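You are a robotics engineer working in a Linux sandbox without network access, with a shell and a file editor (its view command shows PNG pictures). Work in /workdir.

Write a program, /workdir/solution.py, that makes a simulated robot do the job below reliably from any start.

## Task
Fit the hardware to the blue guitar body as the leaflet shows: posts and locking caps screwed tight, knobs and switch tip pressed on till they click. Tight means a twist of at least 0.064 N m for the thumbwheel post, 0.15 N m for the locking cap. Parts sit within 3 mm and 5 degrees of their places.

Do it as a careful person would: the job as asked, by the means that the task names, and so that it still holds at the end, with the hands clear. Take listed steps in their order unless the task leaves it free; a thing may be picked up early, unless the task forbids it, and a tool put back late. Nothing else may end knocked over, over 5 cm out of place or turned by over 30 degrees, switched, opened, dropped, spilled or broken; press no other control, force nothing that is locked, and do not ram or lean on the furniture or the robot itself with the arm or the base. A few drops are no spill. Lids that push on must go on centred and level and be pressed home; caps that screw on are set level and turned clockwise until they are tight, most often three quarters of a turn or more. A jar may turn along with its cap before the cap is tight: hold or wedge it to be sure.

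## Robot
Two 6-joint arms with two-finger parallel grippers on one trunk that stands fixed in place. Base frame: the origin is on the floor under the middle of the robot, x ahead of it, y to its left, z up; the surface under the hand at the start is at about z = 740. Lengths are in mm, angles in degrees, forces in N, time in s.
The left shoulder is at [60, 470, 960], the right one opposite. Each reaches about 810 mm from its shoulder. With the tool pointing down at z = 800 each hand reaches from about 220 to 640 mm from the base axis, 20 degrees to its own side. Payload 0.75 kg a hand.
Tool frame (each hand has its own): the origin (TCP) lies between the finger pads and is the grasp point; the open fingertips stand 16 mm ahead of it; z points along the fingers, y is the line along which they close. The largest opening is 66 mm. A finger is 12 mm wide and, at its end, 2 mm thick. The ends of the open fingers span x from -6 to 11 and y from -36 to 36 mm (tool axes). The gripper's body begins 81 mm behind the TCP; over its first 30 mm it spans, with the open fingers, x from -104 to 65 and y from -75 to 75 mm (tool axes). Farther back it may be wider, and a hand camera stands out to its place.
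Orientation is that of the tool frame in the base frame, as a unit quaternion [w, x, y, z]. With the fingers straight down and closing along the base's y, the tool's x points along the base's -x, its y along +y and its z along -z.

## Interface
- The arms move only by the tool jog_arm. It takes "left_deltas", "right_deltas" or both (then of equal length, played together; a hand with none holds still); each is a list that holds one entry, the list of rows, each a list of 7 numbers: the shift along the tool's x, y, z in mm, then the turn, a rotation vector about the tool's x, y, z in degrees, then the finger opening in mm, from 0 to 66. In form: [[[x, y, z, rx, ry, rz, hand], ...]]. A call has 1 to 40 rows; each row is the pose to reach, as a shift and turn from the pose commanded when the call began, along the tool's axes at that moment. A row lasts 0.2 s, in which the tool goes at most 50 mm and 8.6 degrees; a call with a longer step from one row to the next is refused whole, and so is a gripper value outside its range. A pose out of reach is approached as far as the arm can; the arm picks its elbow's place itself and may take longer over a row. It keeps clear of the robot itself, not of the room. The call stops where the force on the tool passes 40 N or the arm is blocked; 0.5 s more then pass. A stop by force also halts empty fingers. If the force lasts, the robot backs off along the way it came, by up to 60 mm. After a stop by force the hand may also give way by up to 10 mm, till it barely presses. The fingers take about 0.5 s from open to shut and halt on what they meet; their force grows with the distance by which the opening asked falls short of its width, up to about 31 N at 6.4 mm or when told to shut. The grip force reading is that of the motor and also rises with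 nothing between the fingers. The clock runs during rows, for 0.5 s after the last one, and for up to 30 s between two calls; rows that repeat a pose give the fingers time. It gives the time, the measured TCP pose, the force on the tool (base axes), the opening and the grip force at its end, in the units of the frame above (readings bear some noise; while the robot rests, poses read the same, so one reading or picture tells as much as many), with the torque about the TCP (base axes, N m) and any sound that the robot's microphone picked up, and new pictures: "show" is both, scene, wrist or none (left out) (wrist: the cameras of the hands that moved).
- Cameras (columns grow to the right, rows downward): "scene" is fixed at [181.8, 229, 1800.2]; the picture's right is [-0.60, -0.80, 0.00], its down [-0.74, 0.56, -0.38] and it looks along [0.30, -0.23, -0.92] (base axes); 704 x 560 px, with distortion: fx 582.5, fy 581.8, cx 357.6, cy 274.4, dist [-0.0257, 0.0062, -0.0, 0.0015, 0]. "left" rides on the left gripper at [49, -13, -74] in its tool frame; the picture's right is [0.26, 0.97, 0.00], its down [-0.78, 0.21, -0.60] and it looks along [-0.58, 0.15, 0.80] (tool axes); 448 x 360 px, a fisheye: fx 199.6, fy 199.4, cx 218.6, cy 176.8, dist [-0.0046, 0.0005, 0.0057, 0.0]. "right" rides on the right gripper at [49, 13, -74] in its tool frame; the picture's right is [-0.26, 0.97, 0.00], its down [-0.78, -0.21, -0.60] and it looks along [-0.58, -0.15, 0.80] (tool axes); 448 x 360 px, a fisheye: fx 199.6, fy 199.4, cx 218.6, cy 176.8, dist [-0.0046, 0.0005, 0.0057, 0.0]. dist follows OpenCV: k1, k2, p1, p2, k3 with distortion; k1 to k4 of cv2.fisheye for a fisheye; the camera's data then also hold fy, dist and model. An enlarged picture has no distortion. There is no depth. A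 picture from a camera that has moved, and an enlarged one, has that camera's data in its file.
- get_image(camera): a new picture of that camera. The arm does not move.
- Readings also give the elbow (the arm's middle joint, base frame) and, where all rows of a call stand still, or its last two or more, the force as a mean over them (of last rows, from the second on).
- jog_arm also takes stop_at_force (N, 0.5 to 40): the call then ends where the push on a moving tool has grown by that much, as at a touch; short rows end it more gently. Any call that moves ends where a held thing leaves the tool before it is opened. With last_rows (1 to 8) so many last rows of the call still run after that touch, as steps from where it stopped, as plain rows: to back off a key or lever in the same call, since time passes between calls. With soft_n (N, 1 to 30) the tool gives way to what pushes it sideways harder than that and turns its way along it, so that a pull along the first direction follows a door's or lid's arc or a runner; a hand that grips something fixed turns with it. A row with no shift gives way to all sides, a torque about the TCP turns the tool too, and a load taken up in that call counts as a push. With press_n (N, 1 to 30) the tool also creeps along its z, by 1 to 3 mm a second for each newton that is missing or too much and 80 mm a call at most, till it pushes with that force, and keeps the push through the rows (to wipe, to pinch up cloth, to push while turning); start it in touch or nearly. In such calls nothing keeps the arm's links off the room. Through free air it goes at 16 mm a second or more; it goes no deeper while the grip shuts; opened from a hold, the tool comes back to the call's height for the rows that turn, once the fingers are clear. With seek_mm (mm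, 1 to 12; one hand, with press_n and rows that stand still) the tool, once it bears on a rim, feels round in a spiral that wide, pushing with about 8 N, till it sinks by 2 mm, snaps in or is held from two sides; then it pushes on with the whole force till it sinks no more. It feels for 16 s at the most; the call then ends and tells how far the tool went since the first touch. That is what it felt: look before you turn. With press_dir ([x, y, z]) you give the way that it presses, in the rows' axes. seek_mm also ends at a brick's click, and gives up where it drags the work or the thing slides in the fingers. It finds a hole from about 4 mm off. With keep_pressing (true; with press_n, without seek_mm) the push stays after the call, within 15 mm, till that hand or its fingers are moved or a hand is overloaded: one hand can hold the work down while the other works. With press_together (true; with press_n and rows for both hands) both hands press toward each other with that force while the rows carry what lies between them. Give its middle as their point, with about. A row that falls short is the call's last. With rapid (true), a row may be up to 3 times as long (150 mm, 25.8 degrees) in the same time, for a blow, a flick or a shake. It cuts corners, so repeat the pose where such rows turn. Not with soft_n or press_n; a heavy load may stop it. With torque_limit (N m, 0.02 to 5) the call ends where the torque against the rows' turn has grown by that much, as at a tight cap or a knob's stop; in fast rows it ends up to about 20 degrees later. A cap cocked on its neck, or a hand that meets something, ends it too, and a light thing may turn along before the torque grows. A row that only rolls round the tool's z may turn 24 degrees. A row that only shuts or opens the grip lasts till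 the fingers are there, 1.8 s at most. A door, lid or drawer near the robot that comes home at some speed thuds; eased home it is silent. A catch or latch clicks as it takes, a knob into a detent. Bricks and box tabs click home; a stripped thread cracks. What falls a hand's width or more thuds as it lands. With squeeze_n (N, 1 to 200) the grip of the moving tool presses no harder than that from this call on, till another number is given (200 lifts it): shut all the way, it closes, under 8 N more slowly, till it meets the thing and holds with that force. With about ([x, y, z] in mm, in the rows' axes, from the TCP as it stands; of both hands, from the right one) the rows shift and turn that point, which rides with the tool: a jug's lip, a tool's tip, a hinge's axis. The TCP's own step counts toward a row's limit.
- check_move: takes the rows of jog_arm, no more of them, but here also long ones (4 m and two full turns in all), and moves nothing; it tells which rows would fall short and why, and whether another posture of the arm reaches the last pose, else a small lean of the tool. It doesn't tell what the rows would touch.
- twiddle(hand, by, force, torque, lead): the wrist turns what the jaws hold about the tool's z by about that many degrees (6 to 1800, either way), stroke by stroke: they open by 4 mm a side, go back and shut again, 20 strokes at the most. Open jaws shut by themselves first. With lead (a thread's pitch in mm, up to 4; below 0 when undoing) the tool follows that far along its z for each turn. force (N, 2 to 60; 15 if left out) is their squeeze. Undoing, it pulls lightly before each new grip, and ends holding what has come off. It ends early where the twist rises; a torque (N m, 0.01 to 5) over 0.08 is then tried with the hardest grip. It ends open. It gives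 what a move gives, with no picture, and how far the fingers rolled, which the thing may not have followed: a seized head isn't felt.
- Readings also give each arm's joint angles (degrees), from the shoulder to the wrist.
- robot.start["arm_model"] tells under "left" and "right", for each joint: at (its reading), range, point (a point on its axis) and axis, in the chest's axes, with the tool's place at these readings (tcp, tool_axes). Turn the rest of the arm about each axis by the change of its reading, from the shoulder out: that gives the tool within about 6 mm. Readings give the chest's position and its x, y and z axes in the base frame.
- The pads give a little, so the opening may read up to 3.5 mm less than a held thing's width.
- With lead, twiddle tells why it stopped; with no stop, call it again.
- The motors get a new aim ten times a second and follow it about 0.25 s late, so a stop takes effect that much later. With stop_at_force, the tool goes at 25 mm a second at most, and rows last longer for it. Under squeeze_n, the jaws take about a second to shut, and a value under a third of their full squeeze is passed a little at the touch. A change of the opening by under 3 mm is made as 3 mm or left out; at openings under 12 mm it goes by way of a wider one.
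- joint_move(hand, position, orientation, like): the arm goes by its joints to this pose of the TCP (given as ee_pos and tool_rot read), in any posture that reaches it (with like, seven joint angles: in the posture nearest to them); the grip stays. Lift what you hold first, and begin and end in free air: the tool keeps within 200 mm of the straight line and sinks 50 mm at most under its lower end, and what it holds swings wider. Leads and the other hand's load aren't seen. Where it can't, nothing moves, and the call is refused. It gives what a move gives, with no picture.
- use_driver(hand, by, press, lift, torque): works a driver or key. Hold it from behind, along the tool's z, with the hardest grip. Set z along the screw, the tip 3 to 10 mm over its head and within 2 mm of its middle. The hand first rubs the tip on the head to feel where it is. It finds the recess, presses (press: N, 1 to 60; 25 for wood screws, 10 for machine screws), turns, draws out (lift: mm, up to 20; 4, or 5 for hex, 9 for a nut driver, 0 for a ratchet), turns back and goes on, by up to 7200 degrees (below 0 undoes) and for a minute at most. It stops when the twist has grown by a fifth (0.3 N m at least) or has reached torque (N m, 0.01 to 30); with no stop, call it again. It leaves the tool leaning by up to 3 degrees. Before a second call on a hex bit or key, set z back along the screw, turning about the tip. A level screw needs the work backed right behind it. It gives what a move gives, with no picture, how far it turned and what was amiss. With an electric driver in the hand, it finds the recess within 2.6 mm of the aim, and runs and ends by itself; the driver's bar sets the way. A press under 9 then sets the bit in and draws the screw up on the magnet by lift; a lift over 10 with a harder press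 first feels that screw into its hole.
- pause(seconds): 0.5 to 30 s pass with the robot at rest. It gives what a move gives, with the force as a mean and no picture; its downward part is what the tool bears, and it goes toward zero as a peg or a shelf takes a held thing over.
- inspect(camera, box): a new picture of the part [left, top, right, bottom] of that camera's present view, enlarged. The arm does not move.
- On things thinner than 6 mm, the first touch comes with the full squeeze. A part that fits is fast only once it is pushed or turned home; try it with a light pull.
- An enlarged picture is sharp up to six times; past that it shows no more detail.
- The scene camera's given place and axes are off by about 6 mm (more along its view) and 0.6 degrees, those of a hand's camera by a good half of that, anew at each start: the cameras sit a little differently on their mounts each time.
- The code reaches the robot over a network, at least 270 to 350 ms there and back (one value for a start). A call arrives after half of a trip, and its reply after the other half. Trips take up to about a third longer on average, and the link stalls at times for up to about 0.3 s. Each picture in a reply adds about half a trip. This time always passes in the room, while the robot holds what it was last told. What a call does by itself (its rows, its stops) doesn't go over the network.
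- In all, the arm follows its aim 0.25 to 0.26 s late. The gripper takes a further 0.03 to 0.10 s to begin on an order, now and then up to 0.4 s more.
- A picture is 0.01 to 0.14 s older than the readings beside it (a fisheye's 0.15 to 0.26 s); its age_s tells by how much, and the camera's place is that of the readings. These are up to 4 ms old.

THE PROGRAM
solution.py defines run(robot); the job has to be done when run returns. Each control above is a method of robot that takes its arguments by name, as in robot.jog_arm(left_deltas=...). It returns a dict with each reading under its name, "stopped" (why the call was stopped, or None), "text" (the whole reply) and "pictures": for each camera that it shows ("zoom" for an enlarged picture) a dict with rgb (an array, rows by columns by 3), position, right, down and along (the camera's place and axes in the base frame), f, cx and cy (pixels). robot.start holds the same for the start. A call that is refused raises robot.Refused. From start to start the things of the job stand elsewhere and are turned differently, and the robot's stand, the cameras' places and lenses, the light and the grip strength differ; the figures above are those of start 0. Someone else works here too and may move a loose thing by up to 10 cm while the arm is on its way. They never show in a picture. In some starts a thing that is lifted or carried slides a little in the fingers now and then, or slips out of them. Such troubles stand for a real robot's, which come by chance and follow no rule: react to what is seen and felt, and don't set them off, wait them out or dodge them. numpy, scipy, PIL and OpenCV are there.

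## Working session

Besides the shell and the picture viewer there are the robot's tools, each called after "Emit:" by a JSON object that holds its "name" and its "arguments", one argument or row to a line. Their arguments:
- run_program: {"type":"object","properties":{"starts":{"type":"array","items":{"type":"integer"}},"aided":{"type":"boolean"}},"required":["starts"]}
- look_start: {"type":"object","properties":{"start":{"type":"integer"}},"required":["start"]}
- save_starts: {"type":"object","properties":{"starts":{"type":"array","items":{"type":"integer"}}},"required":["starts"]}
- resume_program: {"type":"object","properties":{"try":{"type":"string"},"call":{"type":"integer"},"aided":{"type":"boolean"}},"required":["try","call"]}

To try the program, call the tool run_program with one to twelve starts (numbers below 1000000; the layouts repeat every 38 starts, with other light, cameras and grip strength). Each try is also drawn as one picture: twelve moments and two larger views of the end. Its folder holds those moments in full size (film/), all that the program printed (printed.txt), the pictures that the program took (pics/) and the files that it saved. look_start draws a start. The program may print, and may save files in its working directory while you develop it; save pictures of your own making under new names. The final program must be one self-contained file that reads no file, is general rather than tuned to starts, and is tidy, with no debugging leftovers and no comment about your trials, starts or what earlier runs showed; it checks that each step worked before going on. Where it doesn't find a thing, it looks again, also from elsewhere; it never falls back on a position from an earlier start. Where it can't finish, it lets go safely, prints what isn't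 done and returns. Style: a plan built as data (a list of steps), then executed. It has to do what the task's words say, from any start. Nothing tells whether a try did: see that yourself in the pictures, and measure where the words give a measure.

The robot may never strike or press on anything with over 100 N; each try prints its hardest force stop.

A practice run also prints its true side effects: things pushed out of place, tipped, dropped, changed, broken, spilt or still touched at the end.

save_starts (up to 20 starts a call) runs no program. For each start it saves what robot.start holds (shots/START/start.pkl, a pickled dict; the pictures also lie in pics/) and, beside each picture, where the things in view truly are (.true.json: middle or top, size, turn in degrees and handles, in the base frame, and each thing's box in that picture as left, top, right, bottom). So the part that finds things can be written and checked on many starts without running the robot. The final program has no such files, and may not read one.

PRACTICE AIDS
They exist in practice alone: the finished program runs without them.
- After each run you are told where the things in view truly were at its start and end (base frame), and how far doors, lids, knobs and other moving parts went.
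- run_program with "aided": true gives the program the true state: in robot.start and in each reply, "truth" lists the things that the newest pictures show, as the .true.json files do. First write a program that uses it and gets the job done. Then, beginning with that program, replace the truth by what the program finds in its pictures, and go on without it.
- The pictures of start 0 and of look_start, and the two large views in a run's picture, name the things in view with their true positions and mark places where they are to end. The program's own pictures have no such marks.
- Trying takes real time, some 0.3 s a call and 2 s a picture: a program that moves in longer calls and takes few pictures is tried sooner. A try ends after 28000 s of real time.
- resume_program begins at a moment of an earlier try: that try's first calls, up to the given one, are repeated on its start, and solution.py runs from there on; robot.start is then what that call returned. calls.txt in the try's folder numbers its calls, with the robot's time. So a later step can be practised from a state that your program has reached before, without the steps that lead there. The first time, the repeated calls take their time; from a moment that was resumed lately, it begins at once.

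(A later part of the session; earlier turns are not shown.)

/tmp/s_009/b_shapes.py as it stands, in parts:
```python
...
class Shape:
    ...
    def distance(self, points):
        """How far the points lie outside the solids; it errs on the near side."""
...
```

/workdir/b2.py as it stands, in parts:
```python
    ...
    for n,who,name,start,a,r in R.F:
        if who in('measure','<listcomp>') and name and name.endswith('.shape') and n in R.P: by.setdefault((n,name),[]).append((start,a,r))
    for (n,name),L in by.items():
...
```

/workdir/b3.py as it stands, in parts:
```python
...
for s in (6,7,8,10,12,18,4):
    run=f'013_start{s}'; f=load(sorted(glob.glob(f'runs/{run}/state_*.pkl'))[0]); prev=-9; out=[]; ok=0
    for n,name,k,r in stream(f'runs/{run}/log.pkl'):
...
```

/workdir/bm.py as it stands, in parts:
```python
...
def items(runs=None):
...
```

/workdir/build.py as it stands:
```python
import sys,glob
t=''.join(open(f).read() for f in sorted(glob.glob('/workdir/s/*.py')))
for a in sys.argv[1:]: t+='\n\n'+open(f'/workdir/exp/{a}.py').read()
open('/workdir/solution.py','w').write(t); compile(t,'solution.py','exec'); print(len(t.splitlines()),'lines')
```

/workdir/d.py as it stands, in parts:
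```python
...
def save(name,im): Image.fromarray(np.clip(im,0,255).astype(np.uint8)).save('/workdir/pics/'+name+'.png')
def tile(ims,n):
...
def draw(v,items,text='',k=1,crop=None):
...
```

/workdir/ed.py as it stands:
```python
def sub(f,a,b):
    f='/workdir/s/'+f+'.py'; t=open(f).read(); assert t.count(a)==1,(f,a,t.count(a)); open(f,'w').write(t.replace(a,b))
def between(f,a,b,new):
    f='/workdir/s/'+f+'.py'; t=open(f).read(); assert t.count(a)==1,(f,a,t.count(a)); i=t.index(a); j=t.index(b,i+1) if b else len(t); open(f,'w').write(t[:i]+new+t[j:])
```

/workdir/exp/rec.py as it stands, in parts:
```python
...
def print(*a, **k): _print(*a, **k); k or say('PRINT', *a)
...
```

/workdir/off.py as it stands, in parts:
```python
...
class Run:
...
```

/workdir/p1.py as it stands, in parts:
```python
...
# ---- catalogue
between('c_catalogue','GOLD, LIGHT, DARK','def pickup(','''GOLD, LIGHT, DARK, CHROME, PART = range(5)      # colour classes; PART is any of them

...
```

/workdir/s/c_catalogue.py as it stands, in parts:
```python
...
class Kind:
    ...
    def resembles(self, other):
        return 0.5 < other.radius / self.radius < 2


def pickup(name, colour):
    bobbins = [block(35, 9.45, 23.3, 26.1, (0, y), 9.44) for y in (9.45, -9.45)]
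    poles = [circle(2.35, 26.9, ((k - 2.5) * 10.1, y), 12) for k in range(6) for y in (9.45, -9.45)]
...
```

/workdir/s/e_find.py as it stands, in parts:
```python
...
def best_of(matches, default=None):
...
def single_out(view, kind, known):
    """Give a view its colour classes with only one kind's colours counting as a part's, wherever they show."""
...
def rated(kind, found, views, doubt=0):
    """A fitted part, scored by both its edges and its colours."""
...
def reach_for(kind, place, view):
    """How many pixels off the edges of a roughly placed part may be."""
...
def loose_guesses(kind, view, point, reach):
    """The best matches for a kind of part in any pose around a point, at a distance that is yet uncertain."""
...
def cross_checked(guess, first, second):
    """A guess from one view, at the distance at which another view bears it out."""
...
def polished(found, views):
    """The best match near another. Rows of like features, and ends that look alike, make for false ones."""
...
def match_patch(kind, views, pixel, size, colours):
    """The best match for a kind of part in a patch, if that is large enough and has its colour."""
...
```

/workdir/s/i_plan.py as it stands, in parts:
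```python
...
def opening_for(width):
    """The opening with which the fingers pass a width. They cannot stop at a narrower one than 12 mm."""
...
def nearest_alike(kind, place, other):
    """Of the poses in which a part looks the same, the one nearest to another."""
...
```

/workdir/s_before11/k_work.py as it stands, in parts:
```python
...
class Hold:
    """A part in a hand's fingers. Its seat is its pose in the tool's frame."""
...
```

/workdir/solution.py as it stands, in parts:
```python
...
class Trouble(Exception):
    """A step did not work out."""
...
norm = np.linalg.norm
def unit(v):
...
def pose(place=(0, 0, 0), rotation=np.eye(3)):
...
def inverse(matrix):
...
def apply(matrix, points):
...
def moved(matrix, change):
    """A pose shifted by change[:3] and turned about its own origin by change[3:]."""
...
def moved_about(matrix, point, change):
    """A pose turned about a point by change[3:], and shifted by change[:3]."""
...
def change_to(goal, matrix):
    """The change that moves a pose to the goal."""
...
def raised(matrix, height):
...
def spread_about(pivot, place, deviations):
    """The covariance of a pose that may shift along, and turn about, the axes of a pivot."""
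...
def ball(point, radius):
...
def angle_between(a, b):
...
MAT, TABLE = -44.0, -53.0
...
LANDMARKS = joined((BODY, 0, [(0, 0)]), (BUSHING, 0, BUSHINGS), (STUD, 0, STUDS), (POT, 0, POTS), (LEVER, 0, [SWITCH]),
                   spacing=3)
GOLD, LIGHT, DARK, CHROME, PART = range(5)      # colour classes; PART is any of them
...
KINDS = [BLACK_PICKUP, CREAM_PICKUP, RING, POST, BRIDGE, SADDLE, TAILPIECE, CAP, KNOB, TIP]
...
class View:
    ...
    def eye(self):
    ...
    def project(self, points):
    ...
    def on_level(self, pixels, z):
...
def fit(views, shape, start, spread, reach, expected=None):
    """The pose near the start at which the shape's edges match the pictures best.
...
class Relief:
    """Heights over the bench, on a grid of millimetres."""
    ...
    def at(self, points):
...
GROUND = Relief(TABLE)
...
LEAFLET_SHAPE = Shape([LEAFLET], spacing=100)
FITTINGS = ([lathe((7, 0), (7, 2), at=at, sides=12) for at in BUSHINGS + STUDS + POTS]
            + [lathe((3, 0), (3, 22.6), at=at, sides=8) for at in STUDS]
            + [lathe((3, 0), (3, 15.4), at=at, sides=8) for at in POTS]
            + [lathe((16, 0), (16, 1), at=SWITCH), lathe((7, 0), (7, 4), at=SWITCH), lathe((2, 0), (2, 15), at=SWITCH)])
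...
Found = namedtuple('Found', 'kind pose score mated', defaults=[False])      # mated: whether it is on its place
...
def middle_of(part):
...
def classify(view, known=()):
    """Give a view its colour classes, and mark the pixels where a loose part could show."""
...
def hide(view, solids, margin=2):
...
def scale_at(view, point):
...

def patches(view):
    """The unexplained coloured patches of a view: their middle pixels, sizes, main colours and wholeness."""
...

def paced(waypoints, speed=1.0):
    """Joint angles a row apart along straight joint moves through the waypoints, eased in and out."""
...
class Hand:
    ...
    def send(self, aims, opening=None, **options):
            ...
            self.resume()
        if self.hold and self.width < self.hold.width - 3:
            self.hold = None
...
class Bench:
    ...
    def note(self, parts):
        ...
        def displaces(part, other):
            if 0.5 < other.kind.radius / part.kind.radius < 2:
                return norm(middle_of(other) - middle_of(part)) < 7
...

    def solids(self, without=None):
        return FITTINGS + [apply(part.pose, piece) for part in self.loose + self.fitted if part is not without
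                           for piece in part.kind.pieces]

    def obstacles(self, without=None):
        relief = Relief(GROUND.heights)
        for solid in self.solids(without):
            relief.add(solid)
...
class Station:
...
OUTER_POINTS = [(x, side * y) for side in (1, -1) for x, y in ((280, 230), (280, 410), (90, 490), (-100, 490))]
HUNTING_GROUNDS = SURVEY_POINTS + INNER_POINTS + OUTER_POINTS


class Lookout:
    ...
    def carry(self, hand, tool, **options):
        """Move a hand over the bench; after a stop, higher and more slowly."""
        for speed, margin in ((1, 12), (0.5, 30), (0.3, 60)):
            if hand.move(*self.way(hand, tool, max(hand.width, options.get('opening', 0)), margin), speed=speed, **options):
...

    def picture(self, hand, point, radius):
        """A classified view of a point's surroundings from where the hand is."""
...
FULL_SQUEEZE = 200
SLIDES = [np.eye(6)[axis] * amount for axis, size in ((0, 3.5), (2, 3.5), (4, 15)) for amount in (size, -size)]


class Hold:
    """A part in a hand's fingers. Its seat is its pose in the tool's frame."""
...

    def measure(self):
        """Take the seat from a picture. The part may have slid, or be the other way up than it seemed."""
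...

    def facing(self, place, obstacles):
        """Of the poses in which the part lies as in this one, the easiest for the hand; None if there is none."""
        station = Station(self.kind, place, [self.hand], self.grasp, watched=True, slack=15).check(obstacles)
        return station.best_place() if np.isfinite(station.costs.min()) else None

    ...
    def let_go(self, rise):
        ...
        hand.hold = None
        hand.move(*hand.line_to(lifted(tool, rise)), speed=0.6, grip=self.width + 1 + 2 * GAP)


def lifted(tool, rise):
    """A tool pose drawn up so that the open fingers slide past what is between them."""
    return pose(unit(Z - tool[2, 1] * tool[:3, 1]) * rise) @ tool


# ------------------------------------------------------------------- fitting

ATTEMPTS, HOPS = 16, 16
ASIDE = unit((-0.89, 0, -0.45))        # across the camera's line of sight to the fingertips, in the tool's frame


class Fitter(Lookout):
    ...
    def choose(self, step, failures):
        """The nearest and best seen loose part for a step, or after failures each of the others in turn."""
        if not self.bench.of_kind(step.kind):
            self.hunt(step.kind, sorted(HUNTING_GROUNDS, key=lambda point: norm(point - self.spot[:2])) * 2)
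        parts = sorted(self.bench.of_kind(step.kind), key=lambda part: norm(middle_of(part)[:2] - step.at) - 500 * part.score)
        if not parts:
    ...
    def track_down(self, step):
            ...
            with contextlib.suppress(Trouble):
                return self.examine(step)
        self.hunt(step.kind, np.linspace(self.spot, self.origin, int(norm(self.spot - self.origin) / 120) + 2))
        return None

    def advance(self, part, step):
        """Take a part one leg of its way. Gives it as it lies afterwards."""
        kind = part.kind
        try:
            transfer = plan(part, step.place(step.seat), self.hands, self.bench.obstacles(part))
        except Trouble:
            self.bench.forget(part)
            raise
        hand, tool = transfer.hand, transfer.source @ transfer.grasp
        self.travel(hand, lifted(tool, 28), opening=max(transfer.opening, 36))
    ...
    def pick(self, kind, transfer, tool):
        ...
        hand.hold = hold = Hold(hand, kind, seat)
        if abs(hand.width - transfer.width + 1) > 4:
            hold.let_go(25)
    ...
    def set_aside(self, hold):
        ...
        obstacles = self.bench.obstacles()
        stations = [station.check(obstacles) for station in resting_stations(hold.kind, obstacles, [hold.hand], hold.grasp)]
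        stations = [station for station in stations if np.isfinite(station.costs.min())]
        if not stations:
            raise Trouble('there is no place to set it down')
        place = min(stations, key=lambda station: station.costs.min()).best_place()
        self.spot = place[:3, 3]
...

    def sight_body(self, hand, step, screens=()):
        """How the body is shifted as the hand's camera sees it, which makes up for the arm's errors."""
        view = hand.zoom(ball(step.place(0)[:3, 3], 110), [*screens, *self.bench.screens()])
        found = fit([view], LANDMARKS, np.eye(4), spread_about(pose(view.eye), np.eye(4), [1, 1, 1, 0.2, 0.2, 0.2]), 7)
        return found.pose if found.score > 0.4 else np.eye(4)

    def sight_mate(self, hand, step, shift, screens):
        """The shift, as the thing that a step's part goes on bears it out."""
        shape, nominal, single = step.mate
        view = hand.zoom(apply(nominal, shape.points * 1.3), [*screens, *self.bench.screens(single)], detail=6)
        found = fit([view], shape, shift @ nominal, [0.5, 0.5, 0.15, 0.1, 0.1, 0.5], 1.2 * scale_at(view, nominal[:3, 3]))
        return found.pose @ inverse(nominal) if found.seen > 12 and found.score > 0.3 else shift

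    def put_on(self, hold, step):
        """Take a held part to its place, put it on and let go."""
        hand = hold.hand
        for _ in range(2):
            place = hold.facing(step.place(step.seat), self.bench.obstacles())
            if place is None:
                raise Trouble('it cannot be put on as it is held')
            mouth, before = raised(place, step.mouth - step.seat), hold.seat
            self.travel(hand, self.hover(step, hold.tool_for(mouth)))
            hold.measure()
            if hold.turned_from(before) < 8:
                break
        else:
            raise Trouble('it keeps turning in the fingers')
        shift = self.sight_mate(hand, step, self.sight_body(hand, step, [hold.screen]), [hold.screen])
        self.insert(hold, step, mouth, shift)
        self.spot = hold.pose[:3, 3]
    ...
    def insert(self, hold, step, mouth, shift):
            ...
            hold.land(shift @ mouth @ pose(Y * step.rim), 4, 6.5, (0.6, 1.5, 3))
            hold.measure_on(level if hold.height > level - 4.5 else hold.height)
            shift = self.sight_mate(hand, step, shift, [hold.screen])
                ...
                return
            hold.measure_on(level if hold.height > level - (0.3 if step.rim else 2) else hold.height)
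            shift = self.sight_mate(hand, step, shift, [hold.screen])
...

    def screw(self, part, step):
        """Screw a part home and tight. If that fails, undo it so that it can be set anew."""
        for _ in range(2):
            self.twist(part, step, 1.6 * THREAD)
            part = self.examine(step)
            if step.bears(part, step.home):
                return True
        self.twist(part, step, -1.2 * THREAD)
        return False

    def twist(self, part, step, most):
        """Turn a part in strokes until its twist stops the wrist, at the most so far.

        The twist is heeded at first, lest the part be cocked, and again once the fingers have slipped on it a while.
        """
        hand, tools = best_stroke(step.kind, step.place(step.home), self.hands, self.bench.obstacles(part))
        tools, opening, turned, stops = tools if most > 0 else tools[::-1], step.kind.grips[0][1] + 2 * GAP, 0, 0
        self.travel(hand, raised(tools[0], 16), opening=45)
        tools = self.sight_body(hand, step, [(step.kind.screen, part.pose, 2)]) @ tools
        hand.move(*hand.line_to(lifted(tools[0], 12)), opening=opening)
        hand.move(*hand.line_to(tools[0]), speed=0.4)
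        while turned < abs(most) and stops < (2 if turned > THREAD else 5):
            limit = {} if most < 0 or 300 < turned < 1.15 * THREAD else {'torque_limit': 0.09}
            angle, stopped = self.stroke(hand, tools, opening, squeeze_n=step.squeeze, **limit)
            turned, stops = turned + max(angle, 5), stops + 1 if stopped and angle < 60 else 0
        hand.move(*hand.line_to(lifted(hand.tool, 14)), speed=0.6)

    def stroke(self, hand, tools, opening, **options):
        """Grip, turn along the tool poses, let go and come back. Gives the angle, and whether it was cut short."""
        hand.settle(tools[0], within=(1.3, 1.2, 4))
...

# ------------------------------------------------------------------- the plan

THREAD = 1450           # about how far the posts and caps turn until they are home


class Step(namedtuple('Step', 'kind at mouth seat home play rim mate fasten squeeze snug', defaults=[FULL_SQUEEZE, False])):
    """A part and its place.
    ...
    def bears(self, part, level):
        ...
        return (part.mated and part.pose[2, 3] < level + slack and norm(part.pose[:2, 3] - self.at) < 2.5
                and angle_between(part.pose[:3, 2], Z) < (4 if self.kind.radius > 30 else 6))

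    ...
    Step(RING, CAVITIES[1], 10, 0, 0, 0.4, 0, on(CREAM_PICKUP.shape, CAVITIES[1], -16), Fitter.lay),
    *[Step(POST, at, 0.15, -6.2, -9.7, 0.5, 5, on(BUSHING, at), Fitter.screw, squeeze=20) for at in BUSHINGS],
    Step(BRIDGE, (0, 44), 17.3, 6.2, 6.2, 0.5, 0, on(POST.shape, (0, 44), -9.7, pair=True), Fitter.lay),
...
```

```bash
cd /workdir && cat sk.py; python3 sk.py 013_start2 013_start7 013_start12 013_start16 | cut -c1-420; grep -h -i -E "tight|turn|N m" runs/013_start2/*.txt | grep -v '^\[' | head -20; ls runs/013_start2 | head -50
```

```text
import sys,re
for run in sys.argv[1:]:
    line=''
    for l in open(f'/workdir/runs/{run}/dev.txt'):
        if m:=re.search(r'STEP (\d+)',l): step=m[1]
        if m:=re.search(r'\[(\d+) \d+\] stroke (\w)\w+ (\d+) lean (\S+)',l):
            if line: print(line)
            line=f'{run[4:]} s{step} @{m[1]} {m[2]} {m[3]} L{m[4]}:'; tot=0
        if m:=re.search(r' turn (\d+) (STOP)? ?(wary)?',l):
            tot+=int(m[1]); line+=(' %s*(%d)'%(m[1],tot) if m[2] else ' w' if m[3] else ' .')
        if 'did not get hold' in l and line: print(line,'LOST at',tot); line=''
        if 'twisted' in l: line+=' =%d'%tot
        if (m:=re.search(r'examine.*\[ *(\S+) +(\S+) +(\S+) .*sc (\S+)',l)) and line: print(line,'z',m[3],m[4]); line=''
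start2 s4 @246 r 60 L25: w w w w w . . . . . . . . . . . . . . . . . . . . . . . w w 18*(1818) w 2*(1879) 1*(1880) =1880 z -9.23 0.60
start2 s5 @387 r 180 L0: w w . . . . . . . . 3*(1800) 2*(1802) =1802 z -9.11 0.54
start2 s14 @1092 r 85 L35: w w w w . . . . . . . . . . . . . . . . 1*(1700) w 10*(1794) 9*(1803) =1803 z 15.66 0.79
start2 s15 @1189 r 135 L20: w w w . . . . . . . . . . 2*(1754) 5*(1759) =1759 z 16. 0.74
start7 s4 @233 l 95 L30: w w w w . . . . . . . . . . . . LOST at 1517
start7 s4 @289 l 95 L30: w 1*(95) LOST at 95
start7 s4 @311 l 95 L30: LOST at 0
start7 s4 @324 l 95 L30: LOST at 0
start12 s4 @253 l 70 L35: w w w w w . . . . . . . . . . . . . . . . . . . 30*(1717) 6*(1723) =1723 z -10.29 0.48
start12 s5 @357 l 115 L15: w w w . LOST at 463
start12 s5 @385 l 115 L15: w w w . . . . . . . LOST at 1157
start12 s14 @989 l 100 L30: 38*(38) w w w . . . . . . . . . . LOST at 1339
start12 s14 @1068 l 100 L30: 15*(15) 18*(33) 0*(33) 3*(36) 14*(50) =50 z 15.72 0.49
start12 s15 @1141 l 180 L0: w w . . . . . . . LOST at 1619
start16 s4 @236 l 85 L25: w w w w . . . . . . . . . . . . . . . . 10*(1706) 15*(1721) =1721 z -9.55 0.56
start16 s5 @335 l 180 L0: 43*(43) w w . . . . . . . . 3*(1844) 1*(1845) =1845 z -9.08 0.63
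start16 s14 @720 l 130 L20: w w w . . . . . . . . . . 2*(1691) 1*(1692) =1692 z 14.73 0.68
start16 s15 @808 l 180 L0: w w . . . . . . LOST at 1440
start16 s15 @841 l 180 L0: 1*(1) 2*(3) 2*(5) 2*(7) 1*(8) =8 z 15.34 0.75
calls.txt
dev.txt
film
film.png
fits.pkl
log.pkl
pics
places.pkl
printed.txt
seen.pkl
solution.py
state_1007_13.pkl
state_1062_14.pkl
state_1159_15.pkl
state_1244_16.pkl
state_1272_17.pkl
state_1303_18.pkl
state_1332_19.pkl
state_138_2.pkl
state_174_3.pkl
state_216_4.pkl
state_359_5.pkl
state_423_6.pkl
state_521_7.pkl
state_56_0.pkl
state_570_8.pkl
state_641_9.pkl
state_725_10.pkl
state_771_11.pkl
state_823_12.pkl
state_98_1.pkl
```

```bash
cd /workdir && python3 - <<'E'
from ed import *
sub('h_bench','if 0.5 < other.kind.radius / part.kind.radius < 2:','if part.kind.resembles(other.kind):')
sub('h_bench','''    def solids(self, without=None):
        return FITTINGS + [apply(part.pose, piece) for part in self.loose + self.fitted if part is not without
                           for piece in part.kind.pieces]

    def obstacles(self, without=None):
        relief = Relief(GROUND.heights)
        for solid in self.solids(without):''','''    def solids(self, heeded=lambda part: True):
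        return FITTINGS + [apply(part.pose, piece) for part in self.loose + self.fitted if heeded(part)
                           for piece in part.kind.pieces]

    def obstacles(self, without=None):
        relief = Relief(GROUND.heights)
        for solid in self.solids(lambda part: part is not without):''')
sub('c_catalogue','''        return 0.5 < other.radius / self.radius < 2
''','''        return 0.5 < other.radius / self.radius < 2

    def shares_hue(self, other):
        return (GOLD in self.colours) == (GOLD in other.colours)
''')
sub('g_hand','self.width < self.hold.width - 3:','self.width < max(self.hold.width - 3, self.hold.width / 2):')
sub('j_look','''HUNTING_GROUNDS = SURVEY_POINTS + INNER_POINTS + OUTER_POINTS
''','''HUNTING_GROUNDS = SURVEY_POINTS + INNER_POINTS + OUTER_POINTS
NOOKS = np.array([(0, 0, 12), (0, -88, 12), (0, 70, 12), (0, -157, -10)], float)      # where a survey sees too little
''')
sub('j_look','''        """Move a hand over the bench; after a stop, higher and more slowly."""
''','''        """Move a hand over the bench; after a stop, higher and more slowly. It opens only where there is room."""
        if options.get('opening', 0) > hand.opening:
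            room = self.bench.obstacles().headroom(hand.tool, options['opening'])
            if room < 3:
                hand.move(*hand.line_to(lifted(hand.tool, min(6 - room, 40))), speed=0.6)
''')
between('j_look','    def picture(self',None,'''    def picture(self, hand, point, radius, kind=None):
        """A classified view of a point's surroundings from where the hand is, for all parts or for one kind."""
        view = hand.zoom(ball(point, radius), [(LEAFLET_SHAPE, self.bench.leaflet, 8)])
        if kind is None:
            classify(view, self.bench.solids())
        else:
            single_out(view, kind, self.bench.solids(lambda part: kind.shares_hue(part.kind)))
        return view

    def survey(self, point):
        """Look over the surroundings of a point, and take note of the parts that were not known. Gives the view."""
        point = np.array([*point[:2], GROUND.at(point)], float)
        hand = self.look_at(point, 250, 22)
        wide = self.picture(hand, point, 135)
        tried = [middle_of(part) for part in self.bench.loose if not part.kind.large]
        hide(wide, self.bench.solids(), 4)
        large = find_parts([wide], large=True)
        self.bench.note(large)
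        for part in large:
            with contextlib.suppress(Trouble):
                self.look_again(hand, part)
        while spots := [spot for pixel, size, _, whole in patches(wide) for spot in [wide.on_level(pixel, MAT + 5)]
                        if (whole or size < 30) and size < 60 and all(norm(spot - other) > 12 for other in tried)
                        and angle_between(wide.eye - spot, Z) < 50]:
            tried.append(spots[0])
            self.bench.note(find_parts([self.picture(hand, spots[0], 40), wide], large=False))
        return wide

    def look_again(self, hand, part):
        """Bring what is known of a loose part up to date. Gives it as it lies now, and the view.

        The better it was seen before, the better another pose has to match to take its place.
        """
        kind, middle = part.kind, middle_of(part)
        self.bench.forget(part)
        view = self.picture(hand, middle, kind.radius + 18, kind if part.studied else None)
        if part.studied:
            found = fit([view], kind.shape, part.pose, [1.5, 1.5, 1, 2, 2, 3], reach_for(kind, part.pose, view))
            best = rated(kind, found, [view])._replace(studied=True)
        else:
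            same = refine(kind, part.pose, [view])
            other = best_of(search(rival, [view], view.project(middle), 10) for rival in KINDS if kind.resembles(rival))
            best = other if other.score > max(same.score, (same.score + part.score) / 2) + 0.06 else same
        seen = best.score > (0.3 if part.studied else 0.45)
        self.bench.note([best] * int(seen))
        if not seen or best.kind is not kind:
            raise Trouble('it is not where it was')
        return best, view

    def study(self, kind, point, reach):
        """Look closely, from two sides, for a part in any pose; it may lie on or against something.

        Takes note of the best match of that kind or of one like it, and gives it if it is good.
        """
        rivals = [rival for rival in KINDS if kind.resembles(rival) and kind.shares_hue(rival) and rival.large == kind.large]
        hand = self.look_at(point, 125 + 1.5 * kind.radius, 10)
        first = self.picture(hand, point, kind.radius + reach, kind)
        guesses = loose_guesses(kind, first, point, reach)
        if not guesses or guesses[0].score < 0.35:
            return None
        point = middle_of(guesses[0])
        views = [first, self.picture(self.look_at(point, 125 + 1.5 * kind.radius, 35), point, kind.radius + 25, kind)]
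        matches = [triangulated(guesses, views)]
        for rival in rivals:
            if rival is not kind and rival.colours == kind.colours:
                matches.append(triangulated(loose_guesses(rival, first, middle_of(matches[0]), 8), views))
        best = best_of(filter(None, matches))
        if best.score < 0.47:
            return None
        self.bench.note([best])
        return best

    def suspects(self, kind, view, point, known):
        """What may be a part of a kind around a surveyed point: new finds, weak matches, look-alikes and nooks."""
        new = [part for part in self.bench.of_kind(kind) if not any(part is other for other in known)]
        weak = [match_patch(kind, [view], *patch[:3]) for patch in patches(view)]
        doubtful = [part for part in self.bench.loose if part.kind is not kind and part.kind.colours == kind.colours
                    and part.kind.resembles(kind) and part.score < 0.62 and norm(middle_of(part)[:2] - point[:2]) < 110]
        likely = sorted([part for part in weak if part.score > 0.3], key=lambda part: -part.score)[:2] + doubtful
        nooks = [Found(kind, pose(nook - kind.middle), 0) for nook in NOOKS if norm(nook[:2] - point[:2]) < 100]
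        return new + likely + nooks

    def hunt(self, kind, points, afresh=False):
        """Look around one point after another until one more part of a kind is known. Tells whether it is.

        afresh: whether to forget what was thought to lie there.
        """
        known, tried = self.bench.of_kind(kind), []
        for point in np.array(points, float):
            self.bench.loose = [part for part in self.bench.loose if not afresh or norm(middle_of(part)[:2] - point[:2]) > 70]
            with contextlib.suppress(Trouble):
                for suspect in self.suspects(kind, self.survey(point), point, known):
                    if all(norm(middle_of(suspect) - other) > 12 for other in tried):
                        tried.append(middle_of(suspect))
                        self.bench.forget(suspect)
                        if self.study(kind, tried[-1], 22 if suspect.score else 50) is None and suspect.score > 0.55:
                            self.bench.note([suspect])
                    if len(self.bench.of_kind(kind)) > len(known):
                        return True
        return False
''')
sub('e_find','''def patches(view):''','''def triangulated(guesses, views):
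    """The best match in two views that comes of guesses from the first; None if there are no guesses."""
    checked = sorted((cross_checked(guess, *views) for guess in guesses), key=lambda found: -found.score)
    return best_of(polished(found, views) for found in checked[:2])


def patches(view):''')
# holding
between('k_work','SLIDES = ','class Hold','''

''')
between('k_work','    def measure(self):','    def facing(','''    def slips(self, pivot):
        """The poses that the part may have come to by sliding or turning, or have if it is the other way up."""
        kind, place, step = self.kind, self.pose, 5 if self.kind.large else 3.5
        changes = [(x * step, 0, z * step, 0, 0, 0) for x in range(-3, 4) for z in range(-2, 3) if 0 < x * x + z * z < 10]
        changes += [(0, 0, 0, 0, angle, 0) for angle in (15, -15)]
        places = [pivot @ moved(np.eye(4), change) @ inverse(pivot) @ place for change in np.array(changes)]
        waist = Z * (kind.grips[0].low + kind.grips[0].high) / 2
        return places + [place @ moved_about(np.eye(4), waist, np.r_[0, 0, 0, 180 * Y])] * kind.round

    def measure(self, level=None):
        """Take the seat from a picture. If the underside rests on a level, that settles the part's distance."""
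        view, shape = self.view(), self.kind.shape
        place, pivot, scale = self.pose, view.tool @ pose(PINCH), scale_at(view, self.pose[:3, 3])
        same, *others = [fit([view], shape, start, spread_about(pivot, start, [1.5, 0.2, 1, 2, 4, 2]), 2.5 * scale)
                         for start in [place, *self.slips(pivot)]]
        best = best_of([same._replace(score=same.score + 0.07)] + others)
        if level is not None:
            resting = fit([view], shape, slid(place, view, level - place[2, 3]), [1, 1, 0.1, 1.5, 1.5, 1.5], 1.5 * scale)
            if resting.score > max(0.45, best_of(others).score - 0.12):
                best = resting
        self.seat = inverse(view.tool) @ best.pose

''')
sub('k_work','station.best_place() if','station.best()[0] if')
sub('k_work','grip=self.width + 1 + 2 * GAP)','grip=opening_for(self.width + 1))')
between('k_work','def lifted(','# ------------------------------------------------------------------- fitting','''class Twist:
    """A hand that turns a round part on its place, stroke by stroke: clockwise, or with a sense of -1 back."""

    def __init__(self, fitter, part, step, sense):
        self.hand, tools = best_stroke(step.kind, step.place(step.home), fitter.hands, fitter.bench.obstacles(part))
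        self.sight = lambda: fitter.sight_body(self.hand, step, [(step.kind.screen, part.pose, 2)]) @ tools[::sense]
        self.width, self.squeeze, self.turned, self.strokes, self.misses = step.kind.grips[0].width, step.squeeze, 0, 0, 0
        fitter.travel(self.hand, raised(tools[::sense][0], 16), opening=45)
        self.engage()

    def engage(self):
        """Lower the open fingers around the part."""
        hand, self.tools = self.hand, self.sight()
        hand.move(*hand.line_to(lifted(self.tools[0], 12)), grip=opening_for(self.width))
        hand.move(*hand.line_to(self.tools[0]), speed=0.4)

    def withdraw(self, **options):
        self.hand.move(*self.hand.line_to(lifted(self.hand.tool, 18)), speed=0.6, **options)

    def stroke(self, most, **options):
        """Grip, turn by at most so much, let go and come back. Tells whether the twist stopped the wrist."""
        hand, self.strokes = self.hand, self.strokes + 1
        if self.strokes % 4 == 0:
            self.tools = self.sight()
        tools = self.tools[:int(most / 5) + 1]
        hand.settle(tools[0], within=(1.3, 1.2, 4))
        start = hand.tool
        stopped = not hand.move(*map(hand.within_reach, tools[1:]), free=False, grip=0, squeeze_n=self.squeeze, **options)
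        angle = norm(change_to(hand.tool, start)[3:])
        self.turned += max(angle, 5)
        if abs(hand.width + 1 - self.width) > 4:
            self.misses += 1
            self.withdraw(grip=opening_for(hand.width + 1))
            if self.misses > 2:
                raise Trouble('the fingers keep coming off it')
            hand.move(*hand.line_to(raised(tools[0], 16)), opening=45)
            self.engage()
            return False
        back = [raised(tool, 3) for tool in tools[min(int(angle / 5), len(tools) - 2):0:-1]] + [tools[0]]
        hand.move(*map(hand.within_reach, back), grip=opening_for(self.width))
        self.misses = max(self.misses - 0.5, 0)
        return stopped


''')
sub('g_hand','''def paced(''','''def lifted(tool, rise):
    """A tool pose drawn up so that the open fingers slide past what is between them."""
    return pose(unit(Z - tool[2, 1] * tool[:3, 1]) * rise) @ tool


def paced(''')
sub('k_work','''        if not self.bench.of_kind(step.kind):
            self.hunt(step.kind, sorted(HUNTING_GROUNDS, key=lambda point: norm(point - self.spot[:2])) * 2)
''','''        grounds = sorted(HUNTING_GROUNDS, key=lambda point: norm(point - self.spot[:2]))
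        for afresh in (False, True):
            if not self.bench.of_kind(step.kind):
                self.hunt(step.kind, grounds, afresh)
''')
sub('k_work','''                return self.examine(step)
        self.hunt(''','''                return self.examine(step)
            with contextlib.suppress(Trouble):
                if (part := self.study(step.kind, apply(step.place(step.mouth), step.kind.middle), 35)) and part.kind is step.kind:
                    return part
        self.hunt(''')
sub('k_work','''        kind = part.kind
        try:
            transfer = plan(part, step.place(step.seat), self.hands, self.bench.obstacles(part))
        except Trouble:
            self.bench.forget(part)
            raise
''','''        kind, transfer = part.kind, plan(part, step.place(step.seat), self.hands, self.bench.obstacles(part))
        if transfer is None:
            self.bench.forget(part)
            raise Trouble('no grasp takes it to its place')
''')
sub('k_work','if abs(hand.width - transfer.width + 1) > 4:','if abs(hand.width + 1 - transfer.width) > 4 or hand.width < 0.8:')
sub('k_work','''        stations = [station.check(obstacles) for station in resting_stations(hold.kind, obstacles, [hold.hand], hold.grasp)]
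        stations = [station for station in stations if np.isfinite(station.costs.min())]''','''        stations = resting_stations(hold.kind, hold.kind.steady_rests, obstacles, [hold.hand], hold.grasp)
        stations = [station for station in stations if np.isfinite(station.check(obstacles).costs.min())]''')
sub('k_work','station.costs.min()).best_place()','station.costs.min()).best()[0]')
between('k_work','    def sight_body(','    def sight_mate(','''    def sight_body(self, hand, step, screens=()):
        """How the body is shifted as the hand's camera sees it, which makes up for the arm's errors.

        If the body itself has slid on the mat, the frame goes along with it.
        """
        def match(start, slide, reach):
            spread = spread_about(pose(view.eye), np.eye(4), [1, 1, 1, 0.2, 0.2, 0.2]) + np.diag(slide * PLANAR) ** 2
            return fit([view], LANDMARKS, start, spread, reach)

        view = hand.zoom(ball(step.place(0)[:3, 3], 110), [*screens, *self.bench.screens()])
        found = match(np.eye(4), 1, 9)
        if found.score < 0.65:
            wide = best_of(match(pose((x, y, 0)), 8, 24) for x, y in itertools.product((0, 12, -12), repeat=2))
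            found = wide if wide.score > found.score + 0.05 else found
        slide = change_to(found.pose, np.eye(4)) * (PLANAR > 0)
        if found.score > 0.55 and norm(slide[PLANAR > 0] / PLANAR[PLANAR > 0]) > 4:
            self.reframe(inverse(moved(np.eye(4), slide)))
            return inverse(moved(np.eye(4), slide)) @ found.pose
        return found.pose if found.score > 0.4 else np.eye(4)

    def reframe(self, change):
        """Carry the hands and what lies beside the body over into a changed frame."""
        for model in [hand.model for hand in self.hands]:
            model.nominal = pose(-model.errors[model.SHIFT]) @ change @ model.shoulder
        for part in self.bench.loose:
            part.pose[:] = part.pose if GROUND.at(middle_of(part)) > MAT / 2 else change @ part.pose
        self.bench.leaflet = change @ self.bench.leaflet

''')
sub('k_work','''ASIDE = ''','''PLANAR = np.array([1, 1, 0, 0, 0, 1 / 3])     # how the body may slide and turn on the mat
ASIDE = ''')
sub('k_work','hold.measure_on(level if hold.height > level - 4.5','hold.measure(level if hold.height > level - 4.5')
sub('k_work','hold.measure_on(level if hold.height > level - (0.3','hold.measure(level if hold.height > level - (0.3')
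between('k_work','    def screw(self','# ------------------------------------------------------------------- the plan','''    def screw(self, part, step):
        """Screw a part home and tight. If that fails, undo it so that it can be set anew."""
        for _ in range(3):
            if self.tighten(part, step):
                return True
            part = self.examine(step)
        twist = Twist(self, part, step, -1)
        while twist.turned < 1.2 * THREAD:
            twist.stroke(180)
        twist.withdraw()
        return False

    def tighten(self, part, step):
        """Turn a part until its twist keeps stopping the wrist and then, if it is home, until the fingers slip.

        Near the thread's end the strokes are short, since fingers that slip for long work their way off.
        """
        twist, stops, home = Twist(self, part, step, 1), 0, step.bears(part, step.home)
        while twist.turned < 1.4 * THREAD and stops < 3:
            stopped = twist.stroke(SHORT if stops else max(0.93 * THREAD - twist.turned, SHORT), torque_limit=0.08)
            stops = stops + 1 if stopped else max(stops - 0.5, 0)
        if home := home or (stops >= 3 and twist.turned > 0.8 * THREAD):
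            for _ in range(3):
                twist.stroke(SHORT)
        twist.withdraw()
        return home


''')
sub('k_work','''THREAD = 1450           # about how far the posts and caps turn until they are home


''','')
sub('k_work','''ATTEMPTS, HOPS = 16, 16
''','''ATTEMPTS, HOPS = 16, 16
THREAD, SHORT = 1450, 25      # about how far the posts and caps turn until they are home, and a short stroke
''')
sub('k_work','squeeze=20','squeeze=24')
sub('k_work','(4 if self.kind.radius > 30 else 6)','(4 if self.kind.large else 6)')
E
python3 build.py && python3 lint.py 1; grep -n "radius > 30\|radius < 30\|GAP" solution.py
```

```text
2315 lines
unused run
attr? self STIFFNESS 1261
attr? self snug 2278
attr? self SIZE 481
attr? self SPREAD 963
attr? self MOUNT 971
attr? self OFFSET 974
attr? self SPREAD 1000
attr? self SPREAD 1007
attr? self mouth 2278
attr? self SPREAD 962
attr? self SHIFT 967
attr? self FLEX 974
attr? self OFFSET 990
attr? self CORNER 494
attr? self CORNER 485
attr? self SIZE 495
attr? self SIZE 495
attr? self OFFSET 985
262:        self.round, self.large = self.grips[0].half == 0, self.radius > 30
1361:GAP = 3.0            # between a part and each open finger
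1369:    return np.clip(width + 2 * GAP, 12.4, 66)
```

```bash
cd /workdir && python3 - <<'E'
from ed import *
sub('c_catalogue','''    def shares_hue(self, other):
        return (GOLD in self.colours) == (GOLD in other.colours)
''','''    def shares_hue(self, other):
        return (GOLD in self.colours) == (GOLD in other.colours)

    def rivals(self):
        """The other kinds that may be taken for this one."""
        return [other for other in KINDS
                if other is not self and self.resembles(other) and set(self.colours) & set(other.colours)]
''')
between('j_look','        rivals = [rival for rival in KINDS if kind.resembles(rival) and kind.shares','        hand = self.look_at(point, 125','')
between('j_look','        matches = [triangulated(guesses, views)]','        if best.score < 0.47','''        own = triangulated(guesses, views)
        others = [triangulated(loose_guesses(rival, first, middle_of(own), 8), views) for rival in kind.rivals()]
        best = best_of([own, *filter(None, others)])
''')
between('j_look','    def suspects(',None,'''    def suspects(self, kind, view, point):
        """What may yet be a part of a kind around a surveyed point: weak matches, doubtful rivals and nooks."""
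        weak = [match_patch(kind, [view], *patch[:3]) for patch in patches(view)]
        weak = sorted([part for part in weak if part.score > 0.3], key=lambda part: -part.score)[:2]
        doubtful = [part for part in self.bench.loose if part.kind in kind.rivals() and part.score < 0.62]
        nooks = [Found(kind, pose(nook - kind.middle), 0) for nook in NOOKS]
        return weak + [part for part in doubtful + nooks if norm(middle_of(part)[:2] - point[:2]) < 105]

    def hunt(self, kind, points, afresh=False):
        """Look around one point after another until one more part of a kind is known, and studied.

        afresh: whether to forget first what was thought to lie there.
        """
        known, tried = self.bench.of_kind(kind), []
        for point in np.array(points, float):
            self.bench.loose = [part for part in self.bench.loose if not afresh or norm(middle_of(part)[:2] - point[:2]) > 70]
            with contextlib.suppress(Trouble):
                view = self.survey(point)
                new = [part for part in self.bench.of_kind(kind) if not any(part is other for other in known)]
                for suspect in new + [part for part in self.suspects(kind, view, point)
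                                      if all(norm(middle_of(part) - other) > 12 for other in tried)]:
                    tried.append(middle_of(suspect))
                    self.bench.forget(suspect)
                    if not self.study(kind, tried[-1], 22 if suspect.score else 50):
                        self.bench.note([suspect] * int(suspect.score > 0.55 or suspect.kind is not kind))
                    if len(self.bench.of_kind(kind)) > len(known):
                        return
''')
sub('k_work','''        for part in self.bench.loose:
            part.pose[:] = part.pose if GROUND.at(middle_of(part)) > MAT / 2 else change @ part.pose
''','''        self.bench.loose = [part if GROUND.at(middle_of(part)) > MAT / 2 else part._replace(pose=change @ part.pose)
                            for part in self.bench.loose]
''')
E
cat > b7.py <<'E'
"""in-hand measures of a run, redone with the present code"""
from off import *
ims=[]; T=[]; N=0
for s in eval(sys.argv[1]):
    run=f'013_start{s}'; R=Run(run); by={}
    for n,who,name,start,a,r in R.F:
        if who in('measure','<listcomp>') and name and name.endswith('.shape') and n in R.P: by.setdefault((n,name),[]).append((start,a,r))
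    for (n,name),L in by.items():
        kind=eval(name[:-6])
        if len(L) not in (7,8) or np.ndim(L[0][1][0])!=2: continue
        same=L[0][2]; other=max([l[2] for l in L[1:]],key=lambda r:r[1]); old=other if other[1]>same[1]+.07 else same
        v=R.view(n); h=Hold.__new__(Hold); h.kind=kind; h.hand=v; h.seat=inverse(v.tool)@L[0][0]; h.view=lambda:v
        t=time.process_time(); h.measure(); T.append(time.process_time()-t); N+=1
        c=change_to(nearest_alike(kind,h.pose,old[0]),old[0])
        if norm(c[:3])>1.2 or norm(c[3:])>5:
            sc=fit([v],kind.shape,h.pose,[.1]*6,3).score
            print(s,n,kind.name,'old %.2f new %.2f'%(old[1],sc),c,flush=True); ims.append(cv2.resize(draw(v,[(kind.shape,h.pose),(kind.shape,old[0])],'%d %d'%(s,n)),(380,380)))
print(N,np.mean(T),np.max(T))
if ims: save(sys.argv[2],tile(ims,5))
E
(python3 b7.py '(2,3,4,5,6,7)' a > /tmp/o1 2>&1 & python3 b7.py '(8,10,11,12,16,18)' b > /tmp/o2 2>&1; wait); cat /tmp/o1 /tmp/o2
```

```text
2 430 bridge old 0.54 new 0.75 [-10.38   0.1    0.23   0.36  -1.26   0.01]
2 432 bridge old 0.49 new 0.65 [-10.07   0.23   0.57   0.81  -2.25  -0.16]
2 473 bridge old 0.41 new 0.68 [-7.64 -0.13 -1.94  1.09  2.65 -0.31]
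2 481 bridge old 0.39 new 0.71 [-6.32 -0.25 -1.87  0.78  2.35 -0.22]
2 580 saddle old 0.94 new 0.94 [ 1.65 -0.39 -3.66  0.23  2.45 -0.59]
2 595 saddle old 0.76 new 0.98 [-7.88  0.14 -3.29 -0.13 -0.35 -0.13]
2 667 saddle old 0.80 new 0.97 [-6.53 -3.68 -2.64  2.14 -1.32  0.4 ]
2 734 saddle old 0.79 new 0.87 [ 3.74 -1.66 -3.72  3.04  2.82 -0.08]
2 798 saddle old 0.78 new 0.89 [-4.36 -2.63 -5.76  1.2   1.68  0.15]
2 800 saddle old 0.80 new 0.98 [-7.58  0.09 -3.56 -0.2  -2.4  -0.63]
2 835 saddle old 0.91 new 0.99 [-2.3   4.31 -8.15  1.99 -0.59 -0.33]
2 986 saddle old 0.89 new 0.96 [-6.99 -0.12 -2.29 -0.67 -0.51  0.16]
3 109 cream pickup old 0.49 new 0.49 [ 4.75 -0.47 -5.91  0.03  1.63  0.05]
3 668 saddle old 0.56 new 0.51 [ 9.34 -0.2   0.97 -0.96 -0.08  2.36]
3 759 saddle old 0.64 new 0.46 [ 8.77  0.15  1.52  0.5  -1.1  -1.24]
3 856 saddle old 0.77 new 0.95 [ 0.02 -7.94  2.55 -4.98  2.47  0.74]
3 859 saddle old 0.67 new 0.88 [-3.98 -0.06  2.99 -0.48 -7.78 -0.41]
3 1118 knob old 0.51 new 0.63 [ 1.28  0.12 -2.28  0.13 -0.01  0.  ]
5 509 saddle old 0.81 new 0.48 [-8.38  0.   -4.01  0.61 -0.13  0.09]
5 567 saddle old 0.79 new 0.86 [-6.06  6.17 -3.16  0.69  2.46  0.07]
5 632 saddle old 0.58 new 0.68 [ 7.22  0.1   3.03 -0.03 -3.77 -0.31]
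6 694 tailpiece old 0.58 new 0.64 [-1.5   0.46 -5.98 -2.47  2.51  0.27]
6 1004 switch tip old 0.50 new 0.68 [ 0.79  0.84  8.13 -0.07 -0.06  0.1 ]
270 0.239058243748148 0.6570073240000003
8 751 knob old 0.57 new 0.65 [ 1.11  0.02 -1.98  0.22  0.05 -0.  ]
10 103 cream pickup old 0.23 new 0.51 [10.    5.83 -2.89  4.14  1.84  4.21]
11 202 thumbwheel post old 0.15 new 0.17 [-0.12 -0.22 -3.17  6.31 -3.89 -0.07]
11 598 saddle old 0.80 new 0.39 [ 0.95 -4.15 -9.02  0.75 -0.12  1.37]
11 659 saddle old 0.78 new 0.85 [ 6.75  1.03  1.16 -0.26  3.39 -0.17]
11 726 saddle old 0.63 new 0.76 [-3.34 -0.09  3.68  0.48 -8.72 -2.05]
11 998 knob old 0.62 new 0.64 [-0.67  0.12 -2.24 -0.11 -0.09 -0.  ]
12 899 locking cap old 0.56 new 0.64 [ 1.3  -1.53 -0.95  0.17  0.1   0.05]
12 901 locking cap old 0.72 new 0.72 [-0.18 -0.83 -1.7   0.01  0.29  0.  ]
12 966 locking cap old 0.77 new 0.77 [-0.09 -0.29 -1.35 -0.6  -0.13  0.01]
16 598 saddle old 0.78 new 0.79 [-6.57 -0.28 -0.76  0.67 -4.36 -0.57]
16 982 switch tip old 0.78 new 0.86 [ 0.6  -0.15 -2.46  0.25 -0.02  0.01]
18 63 black pickup old 0.45 new 0.66 [ 5.07 -7.88  0.51  0.69  1.65 -0.19]
18 66 black pickup old 0.50 new 0.74 [ 9.25  0.08  0.27  0.01  1.82 -0.11]
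18 1050 knob old 0.48 new 0.63 [ 1.21  0.17 -2.25 -0.35  0.08 -0.  ]
18 1052 knob old 0.63 new 0.64 [-1.13  0.64 -2.4   0.02 -0.05 -0.  ]
18 1161 knob old 0.69 new 0.73 [-0.05  0.17 -2.11 -0.32 -0.21  0.  ]
18 1254 switch tip old 0.87 new 0.89 [-1.02  2.33 -1.38  0.03  0.01 -0.03]
209 0.2303553655311004 0.672466955
```

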